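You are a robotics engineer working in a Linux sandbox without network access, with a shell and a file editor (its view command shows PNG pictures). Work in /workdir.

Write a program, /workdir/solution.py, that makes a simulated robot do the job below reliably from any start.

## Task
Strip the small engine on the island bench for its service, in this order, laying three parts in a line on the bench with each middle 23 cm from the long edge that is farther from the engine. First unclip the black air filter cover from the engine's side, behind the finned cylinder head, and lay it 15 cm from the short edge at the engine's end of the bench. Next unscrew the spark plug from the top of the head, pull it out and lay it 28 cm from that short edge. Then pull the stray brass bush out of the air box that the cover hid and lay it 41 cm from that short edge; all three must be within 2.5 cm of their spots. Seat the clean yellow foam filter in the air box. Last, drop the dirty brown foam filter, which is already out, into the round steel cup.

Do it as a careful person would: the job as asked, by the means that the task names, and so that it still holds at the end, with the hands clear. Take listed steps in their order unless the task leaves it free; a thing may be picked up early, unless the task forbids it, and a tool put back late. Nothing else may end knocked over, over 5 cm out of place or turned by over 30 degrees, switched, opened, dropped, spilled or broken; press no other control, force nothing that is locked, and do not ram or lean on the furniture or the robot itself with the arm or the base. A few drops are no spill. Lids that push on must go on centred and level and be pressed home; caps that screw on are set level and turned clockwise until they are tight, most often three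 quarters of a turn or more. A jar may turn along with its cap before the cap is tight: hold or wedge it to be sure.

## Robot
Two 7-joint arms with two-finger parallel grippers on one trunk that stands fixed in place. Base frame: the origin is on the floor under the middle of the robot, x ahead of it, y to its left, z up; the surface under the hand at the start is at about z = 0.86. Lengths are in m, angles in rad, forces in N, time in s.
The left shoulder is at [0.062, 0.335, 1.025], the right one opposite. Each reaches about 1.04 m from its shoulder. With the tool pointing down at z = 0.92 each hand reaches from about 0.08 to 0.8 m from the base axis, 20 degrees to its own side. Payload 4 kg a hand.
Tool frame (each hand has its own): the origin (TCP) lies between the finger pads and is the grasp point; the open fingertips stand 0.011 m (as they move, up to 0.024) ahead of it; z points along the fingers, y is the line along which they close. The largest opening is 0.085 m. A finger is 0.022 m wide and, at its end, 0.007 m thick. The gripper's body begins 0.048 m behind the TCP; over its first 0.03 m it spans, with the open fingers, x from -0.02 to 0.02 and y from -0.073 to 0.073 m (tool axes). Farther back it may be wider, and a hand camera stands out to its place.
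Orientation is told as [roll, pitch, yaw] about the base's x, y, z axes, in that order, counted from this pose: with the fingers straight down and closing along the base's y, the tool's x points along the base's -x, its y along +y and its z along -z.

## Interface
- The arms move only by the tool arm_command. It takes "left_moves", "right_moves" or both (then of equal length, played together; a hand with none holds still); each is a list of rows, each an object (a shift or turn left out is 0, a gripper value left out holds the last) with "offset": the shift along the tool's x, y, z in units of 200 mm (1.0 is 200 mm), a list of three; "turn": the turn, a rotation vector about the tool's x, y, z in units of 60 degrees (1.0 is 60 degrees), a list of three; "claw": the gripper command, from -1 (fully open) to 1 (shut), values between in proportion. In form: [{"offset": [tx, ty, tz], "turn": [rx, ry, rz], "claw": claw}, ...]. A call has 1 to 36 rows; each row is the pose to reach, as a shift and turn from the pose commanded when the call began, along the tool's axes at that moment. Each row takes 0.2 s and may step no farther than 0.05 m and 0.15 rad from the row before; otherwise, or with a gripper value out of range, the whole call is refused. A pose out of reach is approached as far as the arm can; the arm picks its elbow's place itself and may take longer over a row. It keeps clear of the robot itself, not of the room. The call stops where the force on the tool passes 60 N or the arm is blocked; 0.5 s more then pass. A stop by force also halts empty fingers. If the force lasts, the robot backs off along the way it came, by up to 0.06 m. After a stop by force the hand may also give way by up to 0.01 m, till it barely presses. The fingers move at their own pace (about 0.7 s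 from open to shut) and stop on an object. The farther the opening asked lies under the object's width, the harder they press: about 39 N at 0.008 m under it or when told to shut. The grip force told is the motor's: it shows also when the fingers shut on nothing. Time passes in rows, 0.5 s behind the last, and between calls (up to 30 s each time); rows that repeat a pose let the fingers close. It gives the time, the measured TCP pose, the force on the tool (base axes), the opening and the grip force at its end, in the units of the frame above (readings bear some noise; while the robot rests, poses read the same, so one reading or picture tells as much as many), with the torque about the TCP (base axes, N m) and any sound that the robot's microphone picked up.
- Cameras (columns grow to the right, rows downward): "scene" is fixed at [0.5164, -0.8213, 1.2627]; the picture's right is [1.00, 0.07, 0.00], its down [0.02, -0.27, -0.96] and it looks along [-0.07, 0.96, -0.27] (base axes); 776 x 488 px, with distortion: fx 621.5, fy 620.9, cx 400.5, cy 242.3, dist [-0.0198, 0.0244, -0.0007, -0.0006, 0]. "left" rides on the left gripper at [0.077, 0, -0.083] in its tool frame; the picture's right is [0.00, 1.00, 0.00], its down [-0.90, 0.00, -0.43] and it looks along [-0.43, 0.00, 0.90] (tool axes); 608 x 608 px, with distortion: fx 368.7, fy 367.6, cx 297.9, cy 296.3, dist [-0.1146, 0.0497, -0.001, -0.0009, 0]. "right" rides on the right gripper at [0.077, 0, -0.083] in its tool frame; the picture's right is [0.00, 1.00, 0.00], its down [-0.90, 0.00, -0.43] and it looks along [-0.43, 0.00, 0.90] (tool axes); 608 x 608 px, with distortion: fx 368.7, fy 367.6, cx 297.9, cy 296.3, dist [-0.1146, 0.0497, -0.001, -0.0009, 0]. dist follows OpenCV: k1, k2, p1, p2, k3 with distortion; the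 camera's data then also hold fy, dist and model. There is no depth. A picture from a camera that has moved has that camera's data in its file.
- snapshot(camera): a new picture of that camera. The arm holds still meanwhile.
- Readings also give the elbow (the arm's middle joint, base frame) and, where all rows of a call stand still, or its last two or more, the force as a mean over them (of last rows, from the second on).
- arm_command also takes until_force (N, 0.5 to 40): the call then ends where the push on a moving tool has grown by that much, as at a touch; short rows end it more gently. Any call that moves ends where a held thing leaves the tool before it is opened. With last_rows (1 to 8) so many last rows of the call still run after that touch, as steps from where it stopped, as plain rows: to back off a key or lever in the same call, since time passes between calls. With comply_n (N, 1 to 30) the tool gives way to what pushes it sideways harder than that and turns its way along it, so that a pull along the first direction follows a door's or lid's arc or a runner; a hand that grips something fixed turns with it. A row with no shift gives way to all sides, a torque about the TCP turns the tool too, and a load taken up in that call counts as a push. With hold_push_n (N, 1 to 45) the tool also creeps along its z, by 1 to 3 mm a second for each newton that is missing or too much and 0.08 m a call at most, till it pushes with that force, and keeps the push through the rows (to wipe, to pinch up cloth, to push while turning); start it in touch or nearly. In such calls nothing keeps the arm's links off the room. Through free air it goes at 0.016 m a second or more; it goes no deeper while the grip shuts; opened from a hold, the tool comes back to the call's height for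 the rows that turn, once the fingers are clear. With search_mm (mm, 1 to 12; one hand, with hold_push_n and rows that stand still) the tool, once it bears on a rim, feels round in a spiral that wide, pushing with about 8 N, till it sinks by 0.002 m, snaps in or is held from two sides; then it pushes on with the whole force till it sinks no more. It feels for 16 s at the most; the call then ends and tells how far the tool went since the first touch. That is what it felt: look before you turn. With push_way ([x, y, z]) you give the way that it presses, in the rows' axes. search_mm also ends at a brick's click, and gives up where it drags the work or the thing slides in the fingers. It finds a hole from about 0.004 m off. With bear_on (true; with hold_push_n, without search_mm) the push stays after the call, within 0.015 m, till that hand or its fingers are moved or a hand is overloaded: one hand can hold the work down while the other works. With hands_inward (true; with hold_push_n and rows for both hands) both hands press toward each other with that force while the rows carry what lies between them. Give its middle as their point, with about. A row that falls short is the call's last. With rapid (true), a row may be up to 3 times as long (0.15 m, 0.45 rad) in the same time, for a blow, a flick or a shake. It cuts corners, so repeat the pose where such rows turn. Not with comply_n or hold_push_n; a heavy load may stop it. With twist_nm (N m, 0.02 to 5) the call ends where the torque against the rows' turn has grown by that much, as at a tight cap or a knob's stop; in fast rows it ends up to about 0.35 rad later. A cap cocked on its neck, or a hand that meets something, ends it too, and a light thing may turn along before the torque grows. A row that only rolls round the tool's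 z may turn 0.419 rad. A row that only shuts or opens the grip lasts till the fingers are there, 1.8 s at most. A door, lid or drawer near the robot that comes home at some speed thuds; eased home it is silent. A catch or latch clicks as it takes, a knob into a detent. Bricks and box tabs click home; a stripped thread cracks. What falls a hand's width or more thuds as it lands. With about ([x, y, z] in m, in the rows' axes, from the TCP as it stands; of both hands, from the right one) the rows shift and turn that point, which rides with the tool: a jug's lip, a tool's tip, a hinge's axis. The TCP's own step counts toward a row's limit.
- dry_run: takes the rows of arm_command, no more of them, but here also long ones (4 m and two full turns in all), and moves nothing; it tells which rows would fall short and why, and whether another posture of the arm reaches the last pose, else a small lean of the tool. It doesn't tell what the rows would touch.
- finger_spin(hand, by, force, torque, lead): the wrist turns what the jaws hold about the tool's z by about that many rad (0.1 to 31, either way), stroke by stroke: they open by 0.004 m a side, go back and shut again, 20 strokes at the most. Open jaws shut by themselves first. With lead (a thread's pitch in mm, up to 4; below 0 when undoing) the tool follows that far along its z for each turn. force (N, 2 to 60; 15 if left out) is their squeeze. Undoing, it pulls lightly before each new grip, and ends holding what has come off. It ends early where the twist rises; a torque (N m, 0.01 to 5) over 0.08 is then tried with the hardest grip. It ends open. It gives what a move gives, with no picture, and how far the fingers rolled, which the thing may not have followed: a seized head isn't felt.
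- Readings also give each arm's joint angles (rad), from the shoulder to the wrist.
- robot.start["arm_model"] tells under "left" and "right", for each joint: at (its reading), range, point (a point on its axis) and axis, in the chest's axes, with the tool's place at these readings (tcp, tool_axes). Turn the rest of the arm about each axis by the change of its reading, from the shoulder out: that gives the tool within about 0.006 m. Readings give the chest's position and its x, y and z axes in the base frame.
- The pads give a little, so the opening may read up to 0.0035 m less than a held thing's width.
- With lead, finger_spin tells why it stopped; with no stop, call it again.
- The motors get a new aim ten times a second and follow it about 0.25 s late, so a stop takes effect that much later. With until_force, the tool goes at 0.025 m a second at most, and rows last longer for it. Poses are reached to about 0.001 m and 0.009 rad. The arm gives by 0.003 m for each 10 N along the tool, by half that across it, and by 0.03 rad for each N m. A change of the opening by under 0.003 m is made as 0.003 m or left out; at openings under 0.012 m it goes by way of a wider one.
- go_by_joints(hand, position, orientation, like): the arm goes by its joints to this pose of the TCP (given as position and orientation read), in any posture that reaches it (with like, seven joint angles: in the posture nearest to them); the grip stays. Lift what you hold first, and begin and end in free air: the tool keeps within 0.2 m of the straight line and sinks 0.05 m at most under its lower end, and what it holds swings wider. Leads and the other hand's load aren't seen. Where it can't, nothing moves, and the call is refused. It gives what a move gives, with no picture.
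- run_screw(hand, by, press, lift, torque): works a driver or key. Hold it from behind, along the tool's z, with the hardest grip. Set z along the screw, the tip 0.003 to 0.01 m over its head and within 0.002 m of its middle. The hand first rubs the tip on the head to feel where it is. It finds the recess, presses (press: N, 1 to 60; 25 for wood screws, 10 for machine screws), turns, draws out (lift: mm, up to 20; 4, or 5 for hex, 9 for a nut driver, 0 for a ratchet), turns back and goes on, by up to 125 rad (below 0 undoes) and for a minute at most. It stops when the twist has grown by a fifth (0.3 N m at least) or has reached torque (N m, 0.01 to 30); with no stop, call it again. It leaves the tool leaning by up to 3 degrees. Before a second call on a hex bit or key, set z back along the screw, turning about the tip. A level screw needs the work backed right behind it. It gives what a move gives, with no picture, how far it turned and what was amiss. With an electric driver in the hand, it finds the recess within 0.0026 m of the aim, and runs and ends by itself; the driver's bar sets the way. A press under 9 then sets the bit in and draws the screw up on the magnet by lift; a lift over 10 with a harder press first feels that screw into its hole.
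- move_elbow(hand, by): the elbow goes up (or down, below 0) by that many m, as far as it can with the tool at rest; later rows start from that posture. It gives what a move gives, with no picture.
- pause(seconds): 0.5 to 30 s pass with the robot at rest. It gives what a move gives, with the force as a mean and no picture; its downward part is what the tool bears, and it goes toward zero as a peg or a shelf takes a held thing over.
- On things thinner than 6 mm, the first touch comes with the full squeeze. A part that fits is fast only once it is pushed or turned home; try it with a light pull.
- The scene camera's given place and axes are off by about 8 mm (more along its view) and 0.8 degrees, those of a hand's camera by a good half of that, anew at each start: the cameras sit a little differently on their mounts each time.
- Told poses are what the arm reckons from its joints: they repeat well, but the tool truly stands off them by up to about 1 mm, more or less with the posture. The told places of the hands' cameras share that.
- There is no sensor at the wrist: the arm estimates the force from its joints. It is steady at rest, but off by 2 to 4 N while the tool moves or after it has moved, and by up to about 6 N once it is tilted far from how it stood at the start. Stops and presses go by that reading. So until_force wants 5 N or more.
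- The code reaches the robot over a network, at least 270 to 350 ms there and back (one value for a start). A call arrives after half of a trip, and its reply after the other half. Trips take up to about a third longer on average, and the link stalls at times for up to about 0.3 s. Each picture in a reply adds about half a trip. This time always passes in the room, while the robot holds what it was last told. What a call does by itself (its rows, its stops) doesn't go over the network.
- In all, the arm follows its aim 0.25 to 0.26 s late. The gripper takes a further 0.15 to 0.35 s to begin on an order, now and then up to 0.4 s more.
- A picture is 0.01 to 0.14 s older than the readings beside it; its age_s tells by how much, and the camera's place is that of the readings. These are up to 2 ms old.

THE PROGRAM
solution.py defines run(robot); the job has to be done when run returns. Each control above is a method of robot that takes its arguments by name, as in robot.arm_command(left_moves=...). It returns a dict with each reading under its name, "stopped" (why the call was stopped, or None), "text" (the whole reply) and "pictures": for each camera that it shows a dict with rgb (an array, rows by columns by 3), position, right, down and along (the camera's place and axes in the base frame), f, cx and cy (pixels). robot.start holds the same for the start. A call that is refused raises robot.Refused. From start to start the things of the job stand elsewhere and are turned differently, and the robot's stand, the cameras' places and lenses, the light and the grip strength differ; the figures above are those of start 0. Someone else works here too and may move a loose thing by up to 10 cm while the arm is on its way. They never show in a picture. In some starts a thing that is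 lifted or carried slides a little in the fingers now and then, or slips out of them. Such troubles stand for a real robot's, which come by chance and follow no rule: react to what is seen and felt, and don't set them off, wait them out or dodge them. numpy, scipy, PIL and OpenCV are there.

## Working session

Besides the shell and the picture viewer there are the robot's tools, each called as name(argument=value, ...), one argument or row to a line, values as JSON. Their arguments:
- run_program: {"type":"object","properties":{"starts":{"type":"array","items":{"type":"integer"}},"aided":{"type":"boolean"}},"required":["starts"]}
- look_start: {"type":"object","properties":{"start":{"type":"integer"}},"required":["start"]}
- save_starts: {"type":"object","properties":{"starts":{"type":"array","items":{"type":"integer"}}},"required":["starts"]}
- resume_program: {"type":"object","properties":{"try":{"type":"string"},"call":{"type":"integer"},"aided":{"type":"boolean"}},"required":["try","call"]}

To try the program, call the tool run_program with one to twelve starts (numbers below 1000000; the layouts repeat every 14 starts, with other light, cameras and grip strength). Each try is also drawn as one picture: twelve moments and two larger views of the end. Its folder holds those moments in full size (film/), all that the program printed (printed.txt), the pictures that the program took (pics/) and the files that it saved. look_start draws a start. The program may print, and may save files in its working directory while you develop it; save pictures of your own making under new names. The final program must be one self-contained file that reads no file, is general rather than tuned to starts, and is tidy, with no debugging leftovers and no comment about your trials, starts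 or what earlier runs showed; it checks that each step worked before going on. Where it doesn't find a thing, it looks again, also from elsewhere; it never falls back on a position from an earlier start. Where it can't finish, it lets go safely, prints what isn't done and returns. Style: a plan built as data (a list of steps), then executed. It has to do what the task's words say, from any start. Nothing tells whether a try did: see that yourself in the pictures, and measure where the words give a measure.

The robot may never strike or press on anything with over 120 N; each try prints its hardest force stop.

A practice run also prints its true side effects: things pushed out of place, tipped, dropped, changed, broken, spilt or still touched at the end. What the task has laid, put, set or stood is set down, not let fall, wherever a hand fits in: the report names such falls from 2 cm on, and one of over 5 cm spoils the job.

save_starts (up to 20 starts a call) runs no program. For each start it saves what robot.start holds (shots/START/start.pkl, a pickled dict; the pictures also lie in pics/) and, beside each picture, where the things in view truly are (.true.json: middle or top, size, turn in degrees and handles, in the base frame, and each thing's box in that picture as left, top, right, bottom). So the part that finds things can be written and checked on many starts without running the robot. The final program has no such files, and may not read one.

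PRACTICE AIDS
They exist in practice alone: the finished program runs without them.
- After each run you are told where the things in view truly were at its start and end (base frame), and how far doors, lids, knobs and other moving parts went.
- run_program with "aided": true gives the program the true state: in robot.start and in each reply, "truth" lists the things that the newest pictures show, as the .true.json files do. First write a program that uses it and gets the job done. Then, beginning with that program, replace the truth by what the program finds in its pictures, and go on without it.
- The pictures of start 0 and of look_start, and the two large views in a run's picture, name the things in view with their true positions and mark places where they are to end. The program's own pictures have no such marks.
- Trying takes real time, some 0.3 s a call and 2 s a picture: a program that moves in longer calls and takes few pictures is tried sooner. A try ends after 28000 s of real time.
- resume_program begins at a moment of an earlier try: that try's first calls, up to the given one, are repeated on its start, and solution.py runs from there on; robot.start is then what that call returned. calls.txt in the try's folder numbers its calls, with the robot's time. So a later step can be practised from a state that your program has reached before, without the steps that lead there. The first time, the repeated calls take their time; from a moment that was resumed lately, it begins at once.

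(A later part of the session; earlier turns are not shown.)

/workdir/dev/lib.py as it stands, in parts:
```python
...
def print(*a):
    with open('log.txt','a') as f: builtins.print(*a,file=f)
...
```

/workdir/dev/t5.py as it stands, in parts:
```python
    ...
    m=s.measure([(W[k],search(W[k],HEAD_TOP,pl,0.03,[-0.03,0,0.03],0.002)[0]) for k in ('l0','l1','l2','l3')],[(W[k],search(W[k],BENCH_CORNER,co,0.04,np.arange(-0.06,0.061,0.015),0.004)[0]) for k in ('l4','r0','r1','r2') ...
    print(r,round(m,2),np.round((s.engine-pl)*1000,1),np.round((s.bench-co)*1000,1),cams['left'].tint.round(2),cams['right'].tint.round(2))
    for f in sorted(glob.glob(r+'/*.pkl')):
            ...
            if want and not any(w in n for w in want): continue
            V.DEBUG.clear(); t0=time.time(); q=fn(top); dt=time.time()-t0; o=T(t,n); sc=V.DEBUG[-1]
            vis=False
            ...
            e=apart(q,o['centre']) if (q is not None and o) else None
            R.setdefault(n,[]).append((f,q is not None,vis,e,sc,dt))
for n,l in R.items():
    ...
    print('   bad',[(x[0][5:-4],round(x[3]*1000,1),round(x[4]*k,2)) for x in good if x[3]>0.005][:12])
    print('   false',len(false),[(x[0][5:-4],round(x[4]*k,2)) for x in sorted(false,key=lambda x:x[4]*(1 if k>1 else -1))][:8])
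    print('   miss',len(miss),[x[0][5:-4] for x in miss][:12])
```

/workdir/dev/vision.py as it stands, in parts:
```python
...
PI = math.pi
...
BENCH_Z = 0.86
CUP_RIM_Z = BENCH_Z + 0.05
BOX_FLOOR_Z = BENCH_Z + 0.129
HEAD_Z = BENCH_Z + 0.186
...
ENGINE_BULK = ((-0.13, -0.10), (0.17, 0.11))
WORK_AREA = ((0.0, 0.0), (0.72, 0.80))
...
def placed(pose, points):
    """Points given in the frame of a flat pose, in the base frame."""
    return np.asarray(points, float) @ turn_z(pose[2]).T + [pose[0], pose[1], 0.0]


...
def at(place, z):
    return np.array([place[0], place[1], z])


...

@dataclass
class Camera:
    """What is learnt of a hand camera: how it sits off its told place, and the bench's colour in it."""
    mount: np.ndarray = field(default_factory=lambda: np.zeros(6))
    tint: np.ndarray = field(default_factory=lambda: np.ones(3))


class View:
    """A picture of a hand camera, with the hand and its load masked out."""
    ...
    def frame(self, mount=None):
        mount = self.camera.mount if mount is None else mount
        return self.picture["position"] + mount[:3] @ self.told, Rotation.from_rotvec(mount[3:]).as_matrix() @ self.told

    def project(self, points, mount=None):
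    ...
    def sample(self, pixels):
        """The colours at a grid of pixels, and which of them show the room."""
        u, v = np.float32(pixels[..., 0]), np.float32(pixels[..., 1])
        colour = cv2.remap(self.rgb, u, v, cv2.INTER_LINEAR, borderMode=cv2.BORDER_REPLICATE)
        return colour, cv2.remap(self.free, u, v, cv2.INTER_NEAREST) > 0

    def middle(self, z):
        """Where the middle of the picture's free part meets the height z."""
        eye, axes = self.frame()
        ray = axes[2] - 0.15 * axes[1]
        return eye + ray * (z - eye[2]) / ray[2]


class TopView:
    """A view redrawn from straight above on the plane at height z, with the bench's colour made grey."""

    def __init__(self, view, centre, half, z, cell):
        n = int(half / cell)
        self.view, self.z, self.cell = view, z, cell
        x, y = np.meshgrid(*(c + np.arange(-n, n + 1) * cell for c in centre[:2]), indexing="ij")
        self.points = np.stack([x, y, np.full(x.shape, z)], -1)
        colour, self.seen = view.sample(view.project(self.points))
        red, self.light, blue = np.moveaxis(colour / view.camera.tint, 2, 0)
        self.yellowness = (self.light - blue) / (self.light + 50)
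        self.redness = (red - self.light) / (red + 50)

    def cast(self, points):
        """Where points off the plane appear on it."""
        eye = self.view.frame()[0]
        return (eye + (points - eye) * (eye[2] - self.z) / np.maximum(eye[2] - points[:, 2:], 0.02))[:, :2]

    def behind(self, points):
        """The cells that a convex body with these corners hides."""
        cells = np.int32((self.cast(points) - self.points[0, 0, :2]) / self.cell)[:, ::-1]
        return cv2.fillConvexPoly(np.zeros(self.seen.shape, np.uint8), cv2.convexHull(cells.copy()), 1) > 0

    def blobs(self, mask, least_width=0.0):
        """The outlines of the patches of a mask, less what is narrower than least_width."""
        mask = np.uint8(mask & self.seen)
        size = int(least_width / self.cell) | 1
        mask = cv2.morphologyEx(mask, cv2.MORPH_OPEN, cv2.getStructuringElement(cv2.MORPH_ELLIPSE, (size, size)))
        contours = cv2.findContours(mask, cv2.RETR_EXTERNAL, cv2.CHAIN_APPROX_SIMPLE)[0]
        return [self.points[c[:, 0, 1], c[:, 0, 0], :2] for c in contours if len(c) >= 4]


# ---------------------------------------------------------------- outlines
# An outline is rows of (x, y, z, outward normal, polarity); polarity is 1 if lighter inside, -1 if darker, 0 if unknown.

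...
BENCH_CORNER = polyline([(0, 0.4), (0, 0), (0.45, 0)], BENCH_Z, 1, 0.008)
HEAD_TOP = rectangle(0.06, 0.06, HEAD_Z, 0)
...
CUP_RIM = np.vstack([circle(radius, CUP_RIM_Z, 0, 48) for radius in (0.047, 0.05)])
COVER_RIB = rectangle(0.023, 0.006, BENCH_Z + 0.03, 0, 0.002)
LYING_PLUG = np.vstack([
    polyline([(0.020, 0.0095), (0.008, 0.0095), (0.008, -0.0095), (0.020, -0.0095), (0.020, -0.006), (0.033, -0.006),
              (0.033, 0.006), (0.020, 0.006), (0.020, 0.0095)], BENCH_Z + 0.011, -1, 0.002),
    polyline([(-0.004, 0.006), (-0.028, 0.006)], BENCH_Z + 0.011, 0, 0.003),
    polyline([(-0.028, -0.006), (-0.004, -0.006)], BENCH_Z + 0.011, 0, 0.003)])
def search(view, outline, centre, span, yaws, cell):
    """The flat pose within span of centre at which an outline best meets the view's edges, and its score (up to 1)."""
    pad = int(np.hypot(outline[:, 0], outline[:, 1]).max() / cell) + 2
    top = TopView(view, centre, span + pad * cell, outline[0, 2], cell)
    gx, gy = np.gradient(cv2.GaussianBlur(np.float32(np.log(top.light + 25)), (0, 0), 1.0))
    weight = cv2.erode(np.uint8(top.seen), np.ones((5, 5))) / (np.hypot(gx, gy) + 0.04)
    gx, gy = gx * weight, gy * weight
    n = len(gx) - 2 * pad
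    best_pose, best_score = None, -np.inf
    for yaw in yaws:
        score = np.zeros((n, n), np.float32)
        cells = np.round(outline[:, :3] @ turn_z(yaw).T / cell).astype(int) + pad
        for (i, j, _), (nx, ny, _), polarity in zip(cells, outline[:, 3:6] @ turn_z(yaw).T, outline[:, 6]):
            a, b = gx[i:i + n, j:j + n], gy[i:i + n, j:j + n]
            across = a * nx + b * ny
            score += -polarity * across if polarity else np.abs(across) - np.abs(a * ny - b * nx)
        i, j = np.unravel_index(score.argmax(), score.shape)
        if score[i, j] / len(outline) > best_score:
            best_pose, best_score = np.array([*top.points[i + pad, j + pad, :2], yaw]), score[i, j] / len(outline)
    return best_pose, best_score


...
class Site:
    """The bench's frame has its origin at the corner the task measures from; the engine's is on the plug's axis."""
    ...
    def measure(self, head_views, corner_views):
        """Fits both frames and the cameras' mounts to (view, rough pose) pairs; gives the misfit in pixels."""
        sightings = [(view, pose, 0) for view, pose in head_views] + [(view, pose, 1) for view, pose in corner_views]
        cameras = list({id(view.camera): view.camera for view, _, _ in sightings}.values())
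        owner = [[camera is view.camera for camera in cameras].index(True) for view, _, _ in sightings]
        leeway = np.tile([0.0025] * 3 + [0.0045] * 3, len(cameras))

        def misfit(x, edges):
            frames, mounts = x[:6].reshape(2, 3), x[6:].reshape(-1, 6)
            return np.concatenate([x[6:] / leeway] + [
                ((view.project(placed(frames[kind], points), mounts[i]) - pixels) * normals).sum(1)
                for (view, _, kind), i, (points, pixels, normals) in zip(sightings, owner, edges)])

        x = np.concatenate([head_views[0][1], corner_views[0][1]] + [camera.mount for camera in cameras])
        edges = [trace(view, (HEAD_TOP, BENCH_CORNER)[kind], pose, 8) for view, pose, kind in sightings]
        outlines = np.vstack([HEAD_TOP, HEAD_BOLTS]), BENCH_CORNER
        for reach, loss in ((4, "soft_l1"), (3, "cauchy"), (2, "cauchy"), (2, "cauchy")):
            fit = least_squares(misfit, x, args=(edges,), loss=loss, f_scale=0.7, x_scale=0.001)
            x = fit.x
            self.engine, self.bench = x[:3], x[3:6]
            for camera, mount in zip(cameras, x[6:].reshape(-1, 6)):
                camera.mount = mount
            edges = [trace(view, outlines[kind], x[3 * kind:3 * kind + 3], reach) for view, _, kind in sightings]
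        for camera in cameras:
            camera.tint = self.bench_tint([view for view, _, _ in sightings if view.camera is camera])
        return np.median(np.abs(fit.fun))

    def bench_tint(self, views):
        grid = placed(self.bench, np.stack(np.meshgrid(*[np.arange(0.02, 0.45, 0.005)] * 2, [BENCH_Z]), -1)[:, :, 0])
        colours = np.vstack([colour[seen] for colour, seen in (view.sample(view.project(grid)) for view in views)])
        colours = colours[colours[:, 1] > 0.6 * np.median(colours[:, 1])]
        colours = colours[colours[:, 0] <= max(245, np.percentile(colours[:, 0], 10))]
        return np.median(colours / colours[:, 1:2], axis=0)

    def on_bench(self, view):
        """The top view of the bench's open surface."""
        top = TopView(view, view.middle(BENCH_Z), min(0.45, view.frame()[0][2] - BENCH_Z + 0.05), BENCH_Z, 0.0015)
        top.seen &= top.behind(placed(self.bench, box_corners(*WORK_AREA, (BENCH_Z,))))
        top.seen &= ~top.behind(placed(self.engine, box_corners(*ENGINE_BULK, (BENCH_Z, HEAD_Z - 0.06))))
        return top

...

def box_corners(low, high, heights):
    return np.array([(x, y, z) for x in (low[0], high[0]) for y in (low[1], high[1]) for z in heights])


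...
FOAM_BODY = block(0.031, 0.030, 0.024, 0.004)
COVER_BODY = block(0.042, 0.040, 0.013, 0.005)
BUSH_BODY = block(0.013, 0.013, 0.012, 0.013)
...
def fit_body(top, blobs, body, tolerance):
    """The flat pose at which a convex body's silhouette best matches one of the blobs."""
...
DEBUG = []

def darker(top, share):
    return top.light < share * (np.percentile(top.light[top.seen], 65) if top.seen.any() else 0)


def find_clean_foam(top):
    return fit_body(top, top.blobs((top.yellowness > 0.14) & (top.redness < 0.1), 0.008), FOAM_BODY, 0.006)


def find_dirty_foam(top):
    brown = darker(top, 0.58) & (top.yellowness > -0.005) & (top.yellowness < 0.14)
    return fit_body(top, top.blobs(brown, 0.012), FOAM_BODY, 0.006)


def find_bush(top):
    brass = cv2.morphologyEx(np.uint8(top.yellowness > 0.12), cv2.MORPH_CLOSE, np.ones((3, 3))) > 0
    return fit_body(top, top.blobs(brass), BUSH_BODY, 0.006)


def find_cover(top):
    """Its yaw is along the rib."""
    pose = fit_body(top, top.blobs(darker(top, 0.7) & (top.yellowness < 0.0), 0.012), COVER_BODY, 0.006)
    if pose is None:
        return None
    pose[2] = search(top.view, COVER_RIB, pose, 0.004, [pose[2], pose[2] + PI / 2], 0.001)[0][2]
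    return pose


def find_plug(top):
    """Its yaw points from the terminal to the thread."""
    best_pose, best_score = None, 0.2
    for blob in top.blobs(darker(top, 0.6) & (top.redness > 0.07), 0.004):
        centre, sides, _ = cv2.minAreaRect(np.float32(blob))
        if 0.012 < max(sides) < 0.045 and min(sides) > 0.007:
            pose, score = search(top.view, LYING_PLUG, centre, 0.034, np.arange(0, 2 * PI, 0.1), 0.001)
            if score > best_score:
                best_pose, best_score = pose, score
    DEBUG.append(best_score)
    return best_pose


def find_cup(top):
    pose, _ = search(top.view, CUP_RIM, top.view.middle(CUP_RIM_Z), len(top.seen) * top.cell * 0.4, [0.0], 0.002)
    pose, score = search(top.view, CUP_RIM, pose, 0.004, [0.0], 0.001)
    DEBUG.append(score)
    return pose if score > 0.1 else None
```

```bash
cd /workdir; cat > dev/ds.py <<'EOF'
import sys,glob,pickle,time,os; sys.path.insert(0,'dev')
import vision as V; from vision import *
def T(t,n):
    l=[x for x in t if x['name']==n]; return l[0] if l else None
_c={}
def site(r):
    if r in _c: return _c[r]
    cams={'left':Camera(),'right':Camera()}; W={}
    for tag in ('l0','l1','l2','l3','l4','r0','r1','r2'):
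        p,t=pickle.load(open(glob.glob(f'{r}/*_{tag}.pkl')[0],'rb')); W[tag]=View(p,cams[p['cam']])
        if tag=='l0': pl=np.array([*T(t,'sooty spark plug')['centre'][:2],0])
    co=pl+[-0.22,-0.6,0]
    s=Site()
    s.measure([(W[k],search(W[k],HEAD_TOP,pl,0.03,[-0.03,0,0.03],0.002)[0]) for k in ('l0','l1','l2','l3')],[(W[k],search(W[k],BENCH_CORNER,co,0.04,np.arange(-0.06,0.061,0.015),0.004)[0]) for k in ('l4','r0','r1','r2')])
    _c[r]=s,cams; return _c[r]
def load(f):
    s,cams=site(os.path.dirname(f)); p,t=pickle.load(open(f,'rb')); tag=f.split('/')[-1][3:-4]
    loaded=tag in('cover_up','cover_over','foam_up','foam_over','dirty_up','cup0','cup1','plug_up','bush_up','bush_over') or (tag=='plug_over' and p['gap']<0.03)
    v=View(p,cams[p['cam']],loaded)
    if p['gap']<0.07 and not loaded: v.free[330:]=0
    return s,v,t
def draw(top,q=None,S=400):
    rgb=top.view.sample(top.view.project(top.points))[0].clip(0,255).astype(np.uint8)[...,::-1].copy(); rgb[~top.seen]//=3
    def cm(a): return cv2.applyColorMap(np.uint8(np.clip(a*500+128,0,255)),cv2.COLORMAP_JET)
    if q is not None:
        c=((q[:2]-top.points[0,0,:2])/top.cell)[::-1]; cv2.drawMarker(rgb,tuple(int(x) for x in c),(0,0,255),0,20)
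    l=top.light/np.percentile(top.light[top.seen],65)
    return np.vstack([cv2.resize(x,(S,S),interpolation=cv2.INTER_AREA) for x in (rgb,cm(top.yellowness),cm(top.redness),cm((l-0.6)/2))])
EOF
cat > dev/t6.py <<'EOF'
from ds import *
L=[('005_start4/28_foam1',find_clean_foam),('006_start6/13_cover_laid',find_cover),('006_start6/01_r0',find_cover),('005_start1/05_l1',find_plug),('005_start4/26_bush_laid',find_plug),('005_start4/27_foam0',find_bush)]
ims=[]
for f,fn in L:
    s,v,t=load(f'runs/{f}.pkl'); top=s.on_bench(v); ims.append(draw(top,fn(top),330))
cv2.imwrite('z.png',np.hstack(ims))
EOF
python3 dev/t6.py
```

```text
(no output)
```

View /workdir/z.png

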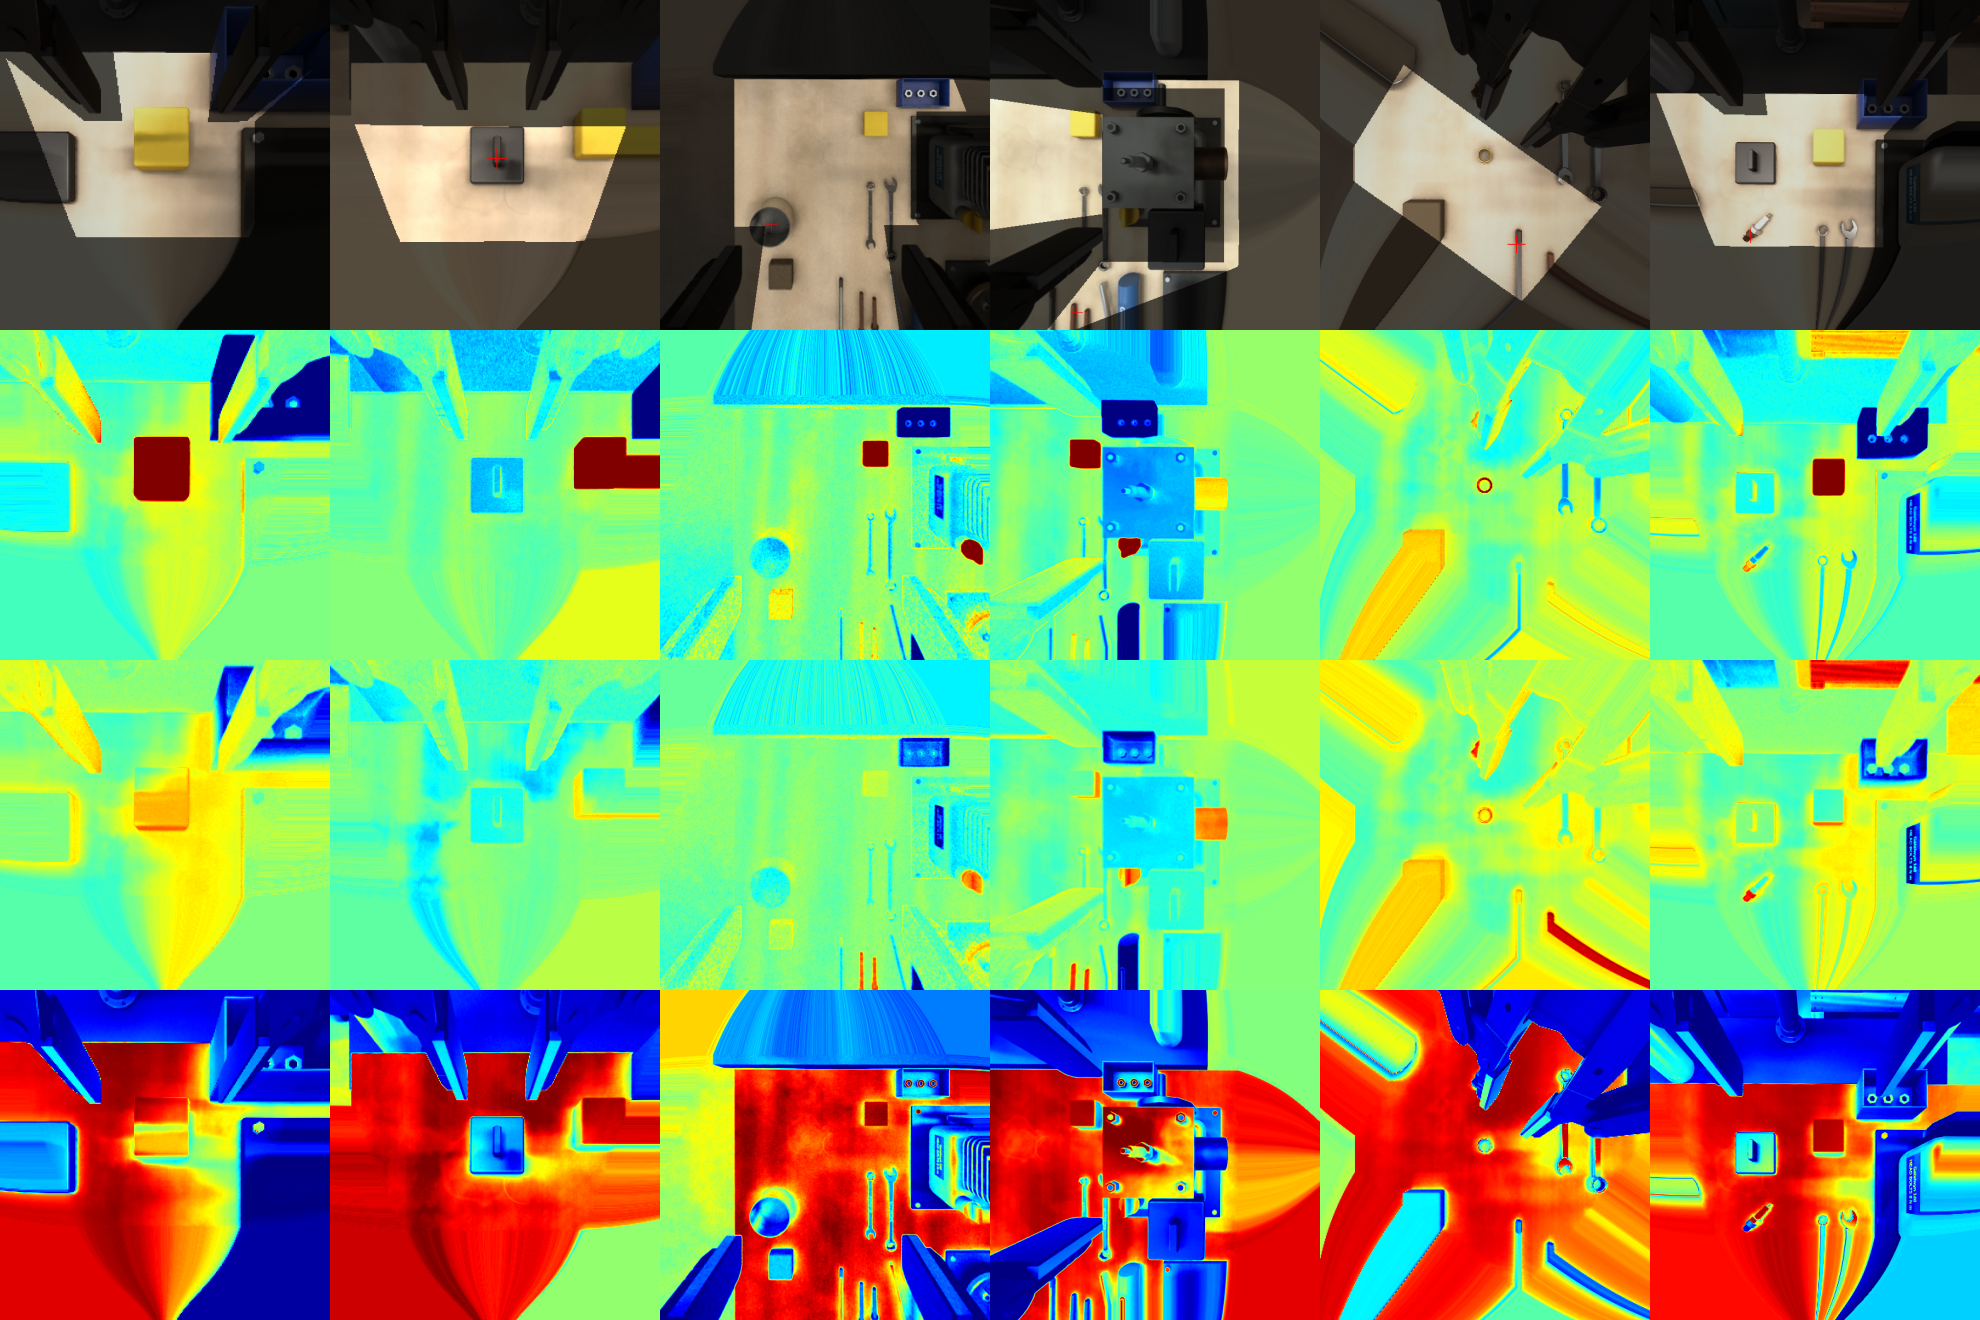

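```bash
cd /workdir; python3 - <<'EOF'
s=open('dev/vision.py').read()
def rep(a,b,n=1):
    global s
    assert s.count(a)>=1,a
    s=s.replace(a,b)
rep('''@dataclass
class Camera:
    """What is learnt of a hand camera: how it sits off its told place, and the bench's colour in it."""
    mount: np.ndarray = field(default_factory=lambda: np.zeros(6))
    tint: np.ndarray = field(default_factory=lambda: np.ones(3))
''','''class Camera:
    """A hand camera; its mount is the shift and turn by which it sits off its told place."""

    def __init__(self):
        self.mount = np.zeros(6)
''')
a=s.index('class TopView:'); b=s.index('    def cast(self')
s=s[:a]+'''class TopView:
    """A view redrawn from straight above on the plane at height z; colours are told against that of the ground."""

    def __init__(self, view, centre, half, z, cell, ground=255.0):
        n = int(half / cell)
        self.view, self.z, self.cell = view, z, cell
        x, y = np.meshgrid(*(c + np.arange(-n, n + 1) * cell for c in centre[:2]), indexing="ij")
        self.points = np.stack([x, y, np.full(x.shape, z)], -1)
        colour, self.seen = view.sample(view.project(self.points))
        self.open = self.seen.copy()
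        red, self.light, blue = np.moveaxis(np.float32(colour / ground), 2, 0)
        self.yellowness = (self.light - blue) / (self.light + 0.25)
        self.redness = (red - self.light) / (red + 0.25)

    def read(self, layer, points):
        """A layer's values where these points appear."""
        cells = np.round((self.cast(points) - self.points[0, 0, :2]) / self.cell).astype(int).clip(0, len(layer) - 1)
        return layer[cells[:, 0], cells[:, 1]]

'''+s[b:]
a=s.index('    def blobs(self'); b=s.index('# ---------------------------------------------------------------- outlines')
s=s[:a]+'''    def blobs(self, mask, least_width=0.0):
        """The outlines of a mask's wholly seen patches, less what is narrower than least_width."""
        size = int(least_width / self.cell) | 1
        mask = cv2.morphologyEx(np.uint8(mask & self.open), cv2.MORPH_OPEN,
                                cv2.getStructuringElement(cv2.MORPH_ELLIPSE, (size, size)))
        inner = cv2.erode(np.uint8(self.seen), np.ones((3, 3)))
        contours = [c[:, 0, ::-1].T for c in cv2.findContours(mask, cv2.RETR_EXTERNAL, cv2.CHAIN_APPROX_NONE)[0]]
        return [self.points[i, j, :2] for i, j in contours if len(i) >= 12 and inner[i, j].all()]


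'''+s[b:]
rep("np.float32(np.log(top.light + 25))","np.log(top.light + 0.1)")
rep('''        for camera in cameras:
            camera.tint = self.bench_tint([view for view, _, _ in sightings if view.camera is camera])
''','')
a=s.index('    def bench_tint'); b=s.index('def box_corners')
s=s[:a]+'''    def bench_colour(self, view):
        """Its brightness is that of the lit wood, its hue that of the wood that is not overexposed."""
        (u0, v0), (u1, v1) = WORK_AREA
        grid = np.stack(np.meshgrid(np.arange(u0, u1, 0.005), np.arange(v0, v1, 0.005), [BENCH_Z]), -1)[:, :, 0]
        colours, seen = view.sample(view.project(placed(self.bench, grid)))
        if not seen.any():
            return 255.0
        colours = colours[seen] + 1
        light = np.percentile(colours[:, 1], 75)
        wood = colours[colours[:, 1] > 0.65 * light]
        wood = wood[wood[:, 0] <= max(248, np.percentile(wood[:, 0], 10))]
        return light * np.median(wood / wood[:, 1:2], axis=0)

    def on_bench(self, view):
        """The top view of the bench's open surface."""
        half = min(0.45, view.frame()[0][2] - BENCH_Z + 0.05)
        top = TopView(view, view.middle(BENCH_Z), half, BENCH_Z, 0.0015, self.bench_colour(view))
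        top.open &= top.behind(placed(self.bench, box_corners(*WORK_AREA, (BENCH_Z, BENCH_Z + 0.03))))
        top.open &= ~top.behind(placed(self.engine, box_corners(*ENGINE_BULK, (BENCH_Z, HEAD_Z - 0.06))))
        return top

    def in_box(self, view):
        """The top view of the air box's floor."""
        return TopView(view, self.box, 0.05, BOX_FLOOR_Z, 0.0007, self.bench_colour(view))


'''+s[b:]
a=s.index('def darker(')
s=s[:a]+'''def find_clean_foam(top):
    return fit_body(top, top.blobs(top.yellowness > 0.15, 0.008), FOAM_BODY, 0.006)


def find_dirty_foam(top):
    brown = (top.light < 0.56) & (top.yellowness > -0.005) & (top.yellowness < 0.15)
    return fit_body(top, top.blobs(brown, 0.012), FOAM_BODY, 0.006)


def find_bush(top):
    brass = cv2.morphologyEx(np.uint8(top.yellowness > 0.12), cv2.MORPH_CLOSE, np.ones((3, 3))) > 0
    return fit_body(top, top.blobs(brass), BUSH_BODY, 0.006)


def find_cover(top):
    """Its yaw is along the rib."""
    pose = fit_body(top, top.blobs((top.light < 0.7) & (top.yellowness < -0.015), 0.012), COVER_BODY, 0.006)
    if pose is None:
        return None
    (_, _, pose[2]), score = search(top.view, COVER_RIB, pose, 0.004, [pose[2], pose[2] + PI / 2], 0.001)
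    DEBUG.insert(0,score)
    return pose


def find_plug(top):
    """Its yaw points from the terminal to the thread."""
    best_pose, best_score = None, 0.2
    for blob in top.blobs((top.light < 0.55) & (top.redness > 0.07), 0.004):
        centre, sides, _ = cv2.minAreaRect(np.float32(blob))
        if 0.015 < max(sides) < 0.045 and min(sides) > 0.009:
            pose, score = search(top.view, LYING_PLUG, centre, 0.034, np.arange(0, 2 * PI, 0.1), 0.001)
            porcelain = placed(pose, [(x, 0, BENCH_Z + 0.012) for x in (-0.008, -0.014, -0.02)])
            if score > best_score and np.median(top.read(top.light, porcelain)) > 0.6:
                best_pose, best_score = pose, score
    DEBUG.append(best_score)
    return best_pose


def find_cup(top):
    pose, _ = search(top.view, CUP_RIM, top.view.middle(CUP_RIM_Z), len(top.seen) * top.cell * 0.4, [0.0], 0.002)
    pose, score = search(top.view, CUP_RIM, pose, 0.004, [0.0], 0.001)
    share = top.read(top.seen, placed(pose, CUP_RIM[:, :3])).mean()
    DEBUG.append(score/max(share,0.01))
    stands_free = top.read(top.open, at(pose, BENCH_Z)[None])[0]
    return pose if stands_free and share > 0.6 and score > 0.1 * share else None
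'''
open('dev/vision.py','w').write(s)
t=open('dev/t5.py').read()
t=t.replace(",cams['left'].tint.round(2),cams['right'].tint.round(2)","").replace("print(r,round(m,2)","if 0: print(r,round(m,2)")
t=t.replace("sc=V.DEBUG[-1]","sc=float(V.DEBUG[-1]); extra=round(float(V.DEBUG[0]),2)").replace("e,sc,dt))","e,sc,dt,extra))").replace("round(x[4]*k,2)) for x in sorted","round(x[4]*k,2),x[6]) for x in sorted")
t+="    if 'cover' in n: print('   rib',sorted(x[6] for x in good)[:8], sorted(x[6] for x in false)[-8:])\n"
open('dev/t5.py','w').write(t)
EOF
time python3 dev/t5.py
```

```text
new foam air filter time 0.001
   full 48 err [1.3 2.1 3.4] score [0.75 1.07 1.3  1.67 2.2 ]
   part 1 err [0.4 0.4 0.4] score [0.95 0.95 0.95 0.95 0.95]
   bad []
   false 0 []
   miss 0 []
dirty foam air filter time 0.004
   full 48 err [2.6 4.7 5.7] score [0.52 0.77 1.22 2.4  4.09]
   part 2 err [10.5 11.6 11.9] score [1.37 1.74 3.21 4.69 5.05]
   bad [('005_start1/01_r0', 5.6, 1.57), ('005_start1/02_r1', 9.1, 1.37), ('005_start2/17_plug_over', 5.3, 1.41), ('005_start2/35_dirty1', 5.4, 3.77), ('006_start10/26_plug_over', 5.7, 0.68), ('006_start5/02_r1', 11.9, 5.05)]
   false 0 []
   miss 6 ['006_start10/49_cup3', '006_start13/44_cup3', '006_start5/44_cup3', '006_start6/44_cup3', '006_start7/44_cup3', '006_start9/44_cup3']
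bronze bush time 0.001
   full 28 err [1.5 2.5 3.4] score [0.18 0.26 0.33 0.5  0.58]
   bad []
   false 11 [('005_start2/07_l3', 1.64, 0.0), ('005_start2/06_l2', 1.78, 0.0), ('005_start1/06_l2', 2.3, 0.0), ('005_start2/04_l0', 3.02, 0.0), ('006_start6/06_l2', 3.42, 0.0), ('005_start2/14_plug_over', 3.69, 0.0), ('006_start10/49_cup3', 4.73, 0.0), ('006_start10/02_r1', 4.9, 0.0)]
   miss 0 []
air filter cover time 0.003
   full 12 err [1.7 3.2 3.5] score [1.18 1.3  2.8  2.93 2.95]
   part 12 err [1.4 2.5 2.8] score [1.08 1.54 2.04 2.71 2.82]
   bad []
   false 19 [('006_start13/03_r2', 3.4, 0.06), ('006_start6/03_r2', 3.56, 0.1), ('006_start6/02_r1', 3.65, 0.04), ('006_start13/01_r0', 3.67, 0.07), ('006_start13/02_r1', 3.67, 0.07), ('006_start7/02_r1', 3.73, 0.03), ('005_start1/02_r1', 3.8, 0.08), ('005_start2/01_r0', 3.87, 0.05)]
   miss 0 []
   rib [0.22, 0.25, 0.25, 0.25, 0.26, 0.28, 0.28, 0.28] [0.1, 0.1, 0.1, 0.1, 0.1, 0.14, 0.15, 0.18]
sooty spark plug time 0.014
   full 7 err [2.9 3.9 4.1] score [0.66 0.68 0.71 0.72 0.73]
   part 16 err [2.2 7.  7.8] score [0.53 0.53 0.59 0.67 0.72]
   bad [('006_start13/41_cup0', 7.8, 0.57), ('006_start13/44_cup3', 6.0, 0.59), ('006_start7/41_cup0', 7.7, 0.54), ('006_start7/44_cup3', 6.4, 0.6)]
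   false 9 [('006_start6/44_cup3', 0.4, 0.4), ('006_start13/42_cup1', 0.39, 0.39), ('006_start6/42_cup1', 0.39, 0.39), ('006_start6/41_cup0', 0.38, 0.38), ('005_start1/40_cup3', 0.38, 0.38), ('006_start9/41_cup0', 0.36, 0.36), ('006_start9/42_cup1', 0.34, 0.34), ('005_start1/37_cup0', 0.32, 0.32)]
   miss 0 []
steel parts cup time 0.035
   full 31 err [1.2 2.4 6.8] score [0.46 0.51 0.56 0.64 0.67]
   part 24 err [2.  3.5 5.5] score [0.5  0.52 0.56 0.63 0.66]
   bad [('005_start1/01_r0', 5.5, 0.56), ('005_start1/02_r1', 6.8, 0.51)]
   false 72 [('006_start9/26_bush_laid', 0.39, 0.39), ('005_start1/22_bush_laid', 0.33, 0.33), ('005_start4/08_l4', 0.33, 0.33), ('006_start7/26_bush_laid', 0.33, 0.33), ('005_start1/08_l4', 0.32, 0.32), ('006_start10/13_cover_laid', 0.32, 0.32), ('005_start2/13_cover_laid', 0.3, 0.3), ('005_start3/22_plug_laid', 0.26, 0.26)]
   miss 0 []
real	0m29.657s
user	0m30.159s
sys	0m2.317s
```

```bash
cd /workdir; sed -i 's/rgb\[~top.seen\]\/\/=3/rgb[~top.open]\/\/=3/; s/    l=top.light\/np.percentile.*/    l=top.light/' dev/ds.py; cat > dev/t6.py <<'EOF'
from ds import *
L=[('005_start2/07_l3',find_bush),('005_start1/06_l2',find_bush),('006_start6/13_cover_laid',find_cover),('005_start2/35_dirty1',find_dirty_foam),('005_start1/02_r1',find_dirty_foam),('006_start6/44_cup3',find_plug)]
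ims=[]
for f,fn in L:
    s,v,t=load(f'runs/{f}.pkl'); top=s.on_bench(v); ims.append(draw(top,fn(top),330))
cv2.imwrite('z.png',np.hstack(ims))
s,v,t=load(f'runs/006_start6/13_cover_laid.pkl'); top=s.on_bench(v)
for b in top.blobs((top.light < 0.7) & (top.yellowness < -0.015), 0.012):
    q=find_cover(top); print(q,T(t,'air filter cover'))
    print(np.round(((top.cast(placed(q, COVER_BODY) + top.z * UP) @ AROUND.T).max(0)-(b @ AROUND.T).max(0))*1000,1))
EOF
python3 dev/t6.py
```

```text
(no output)
```

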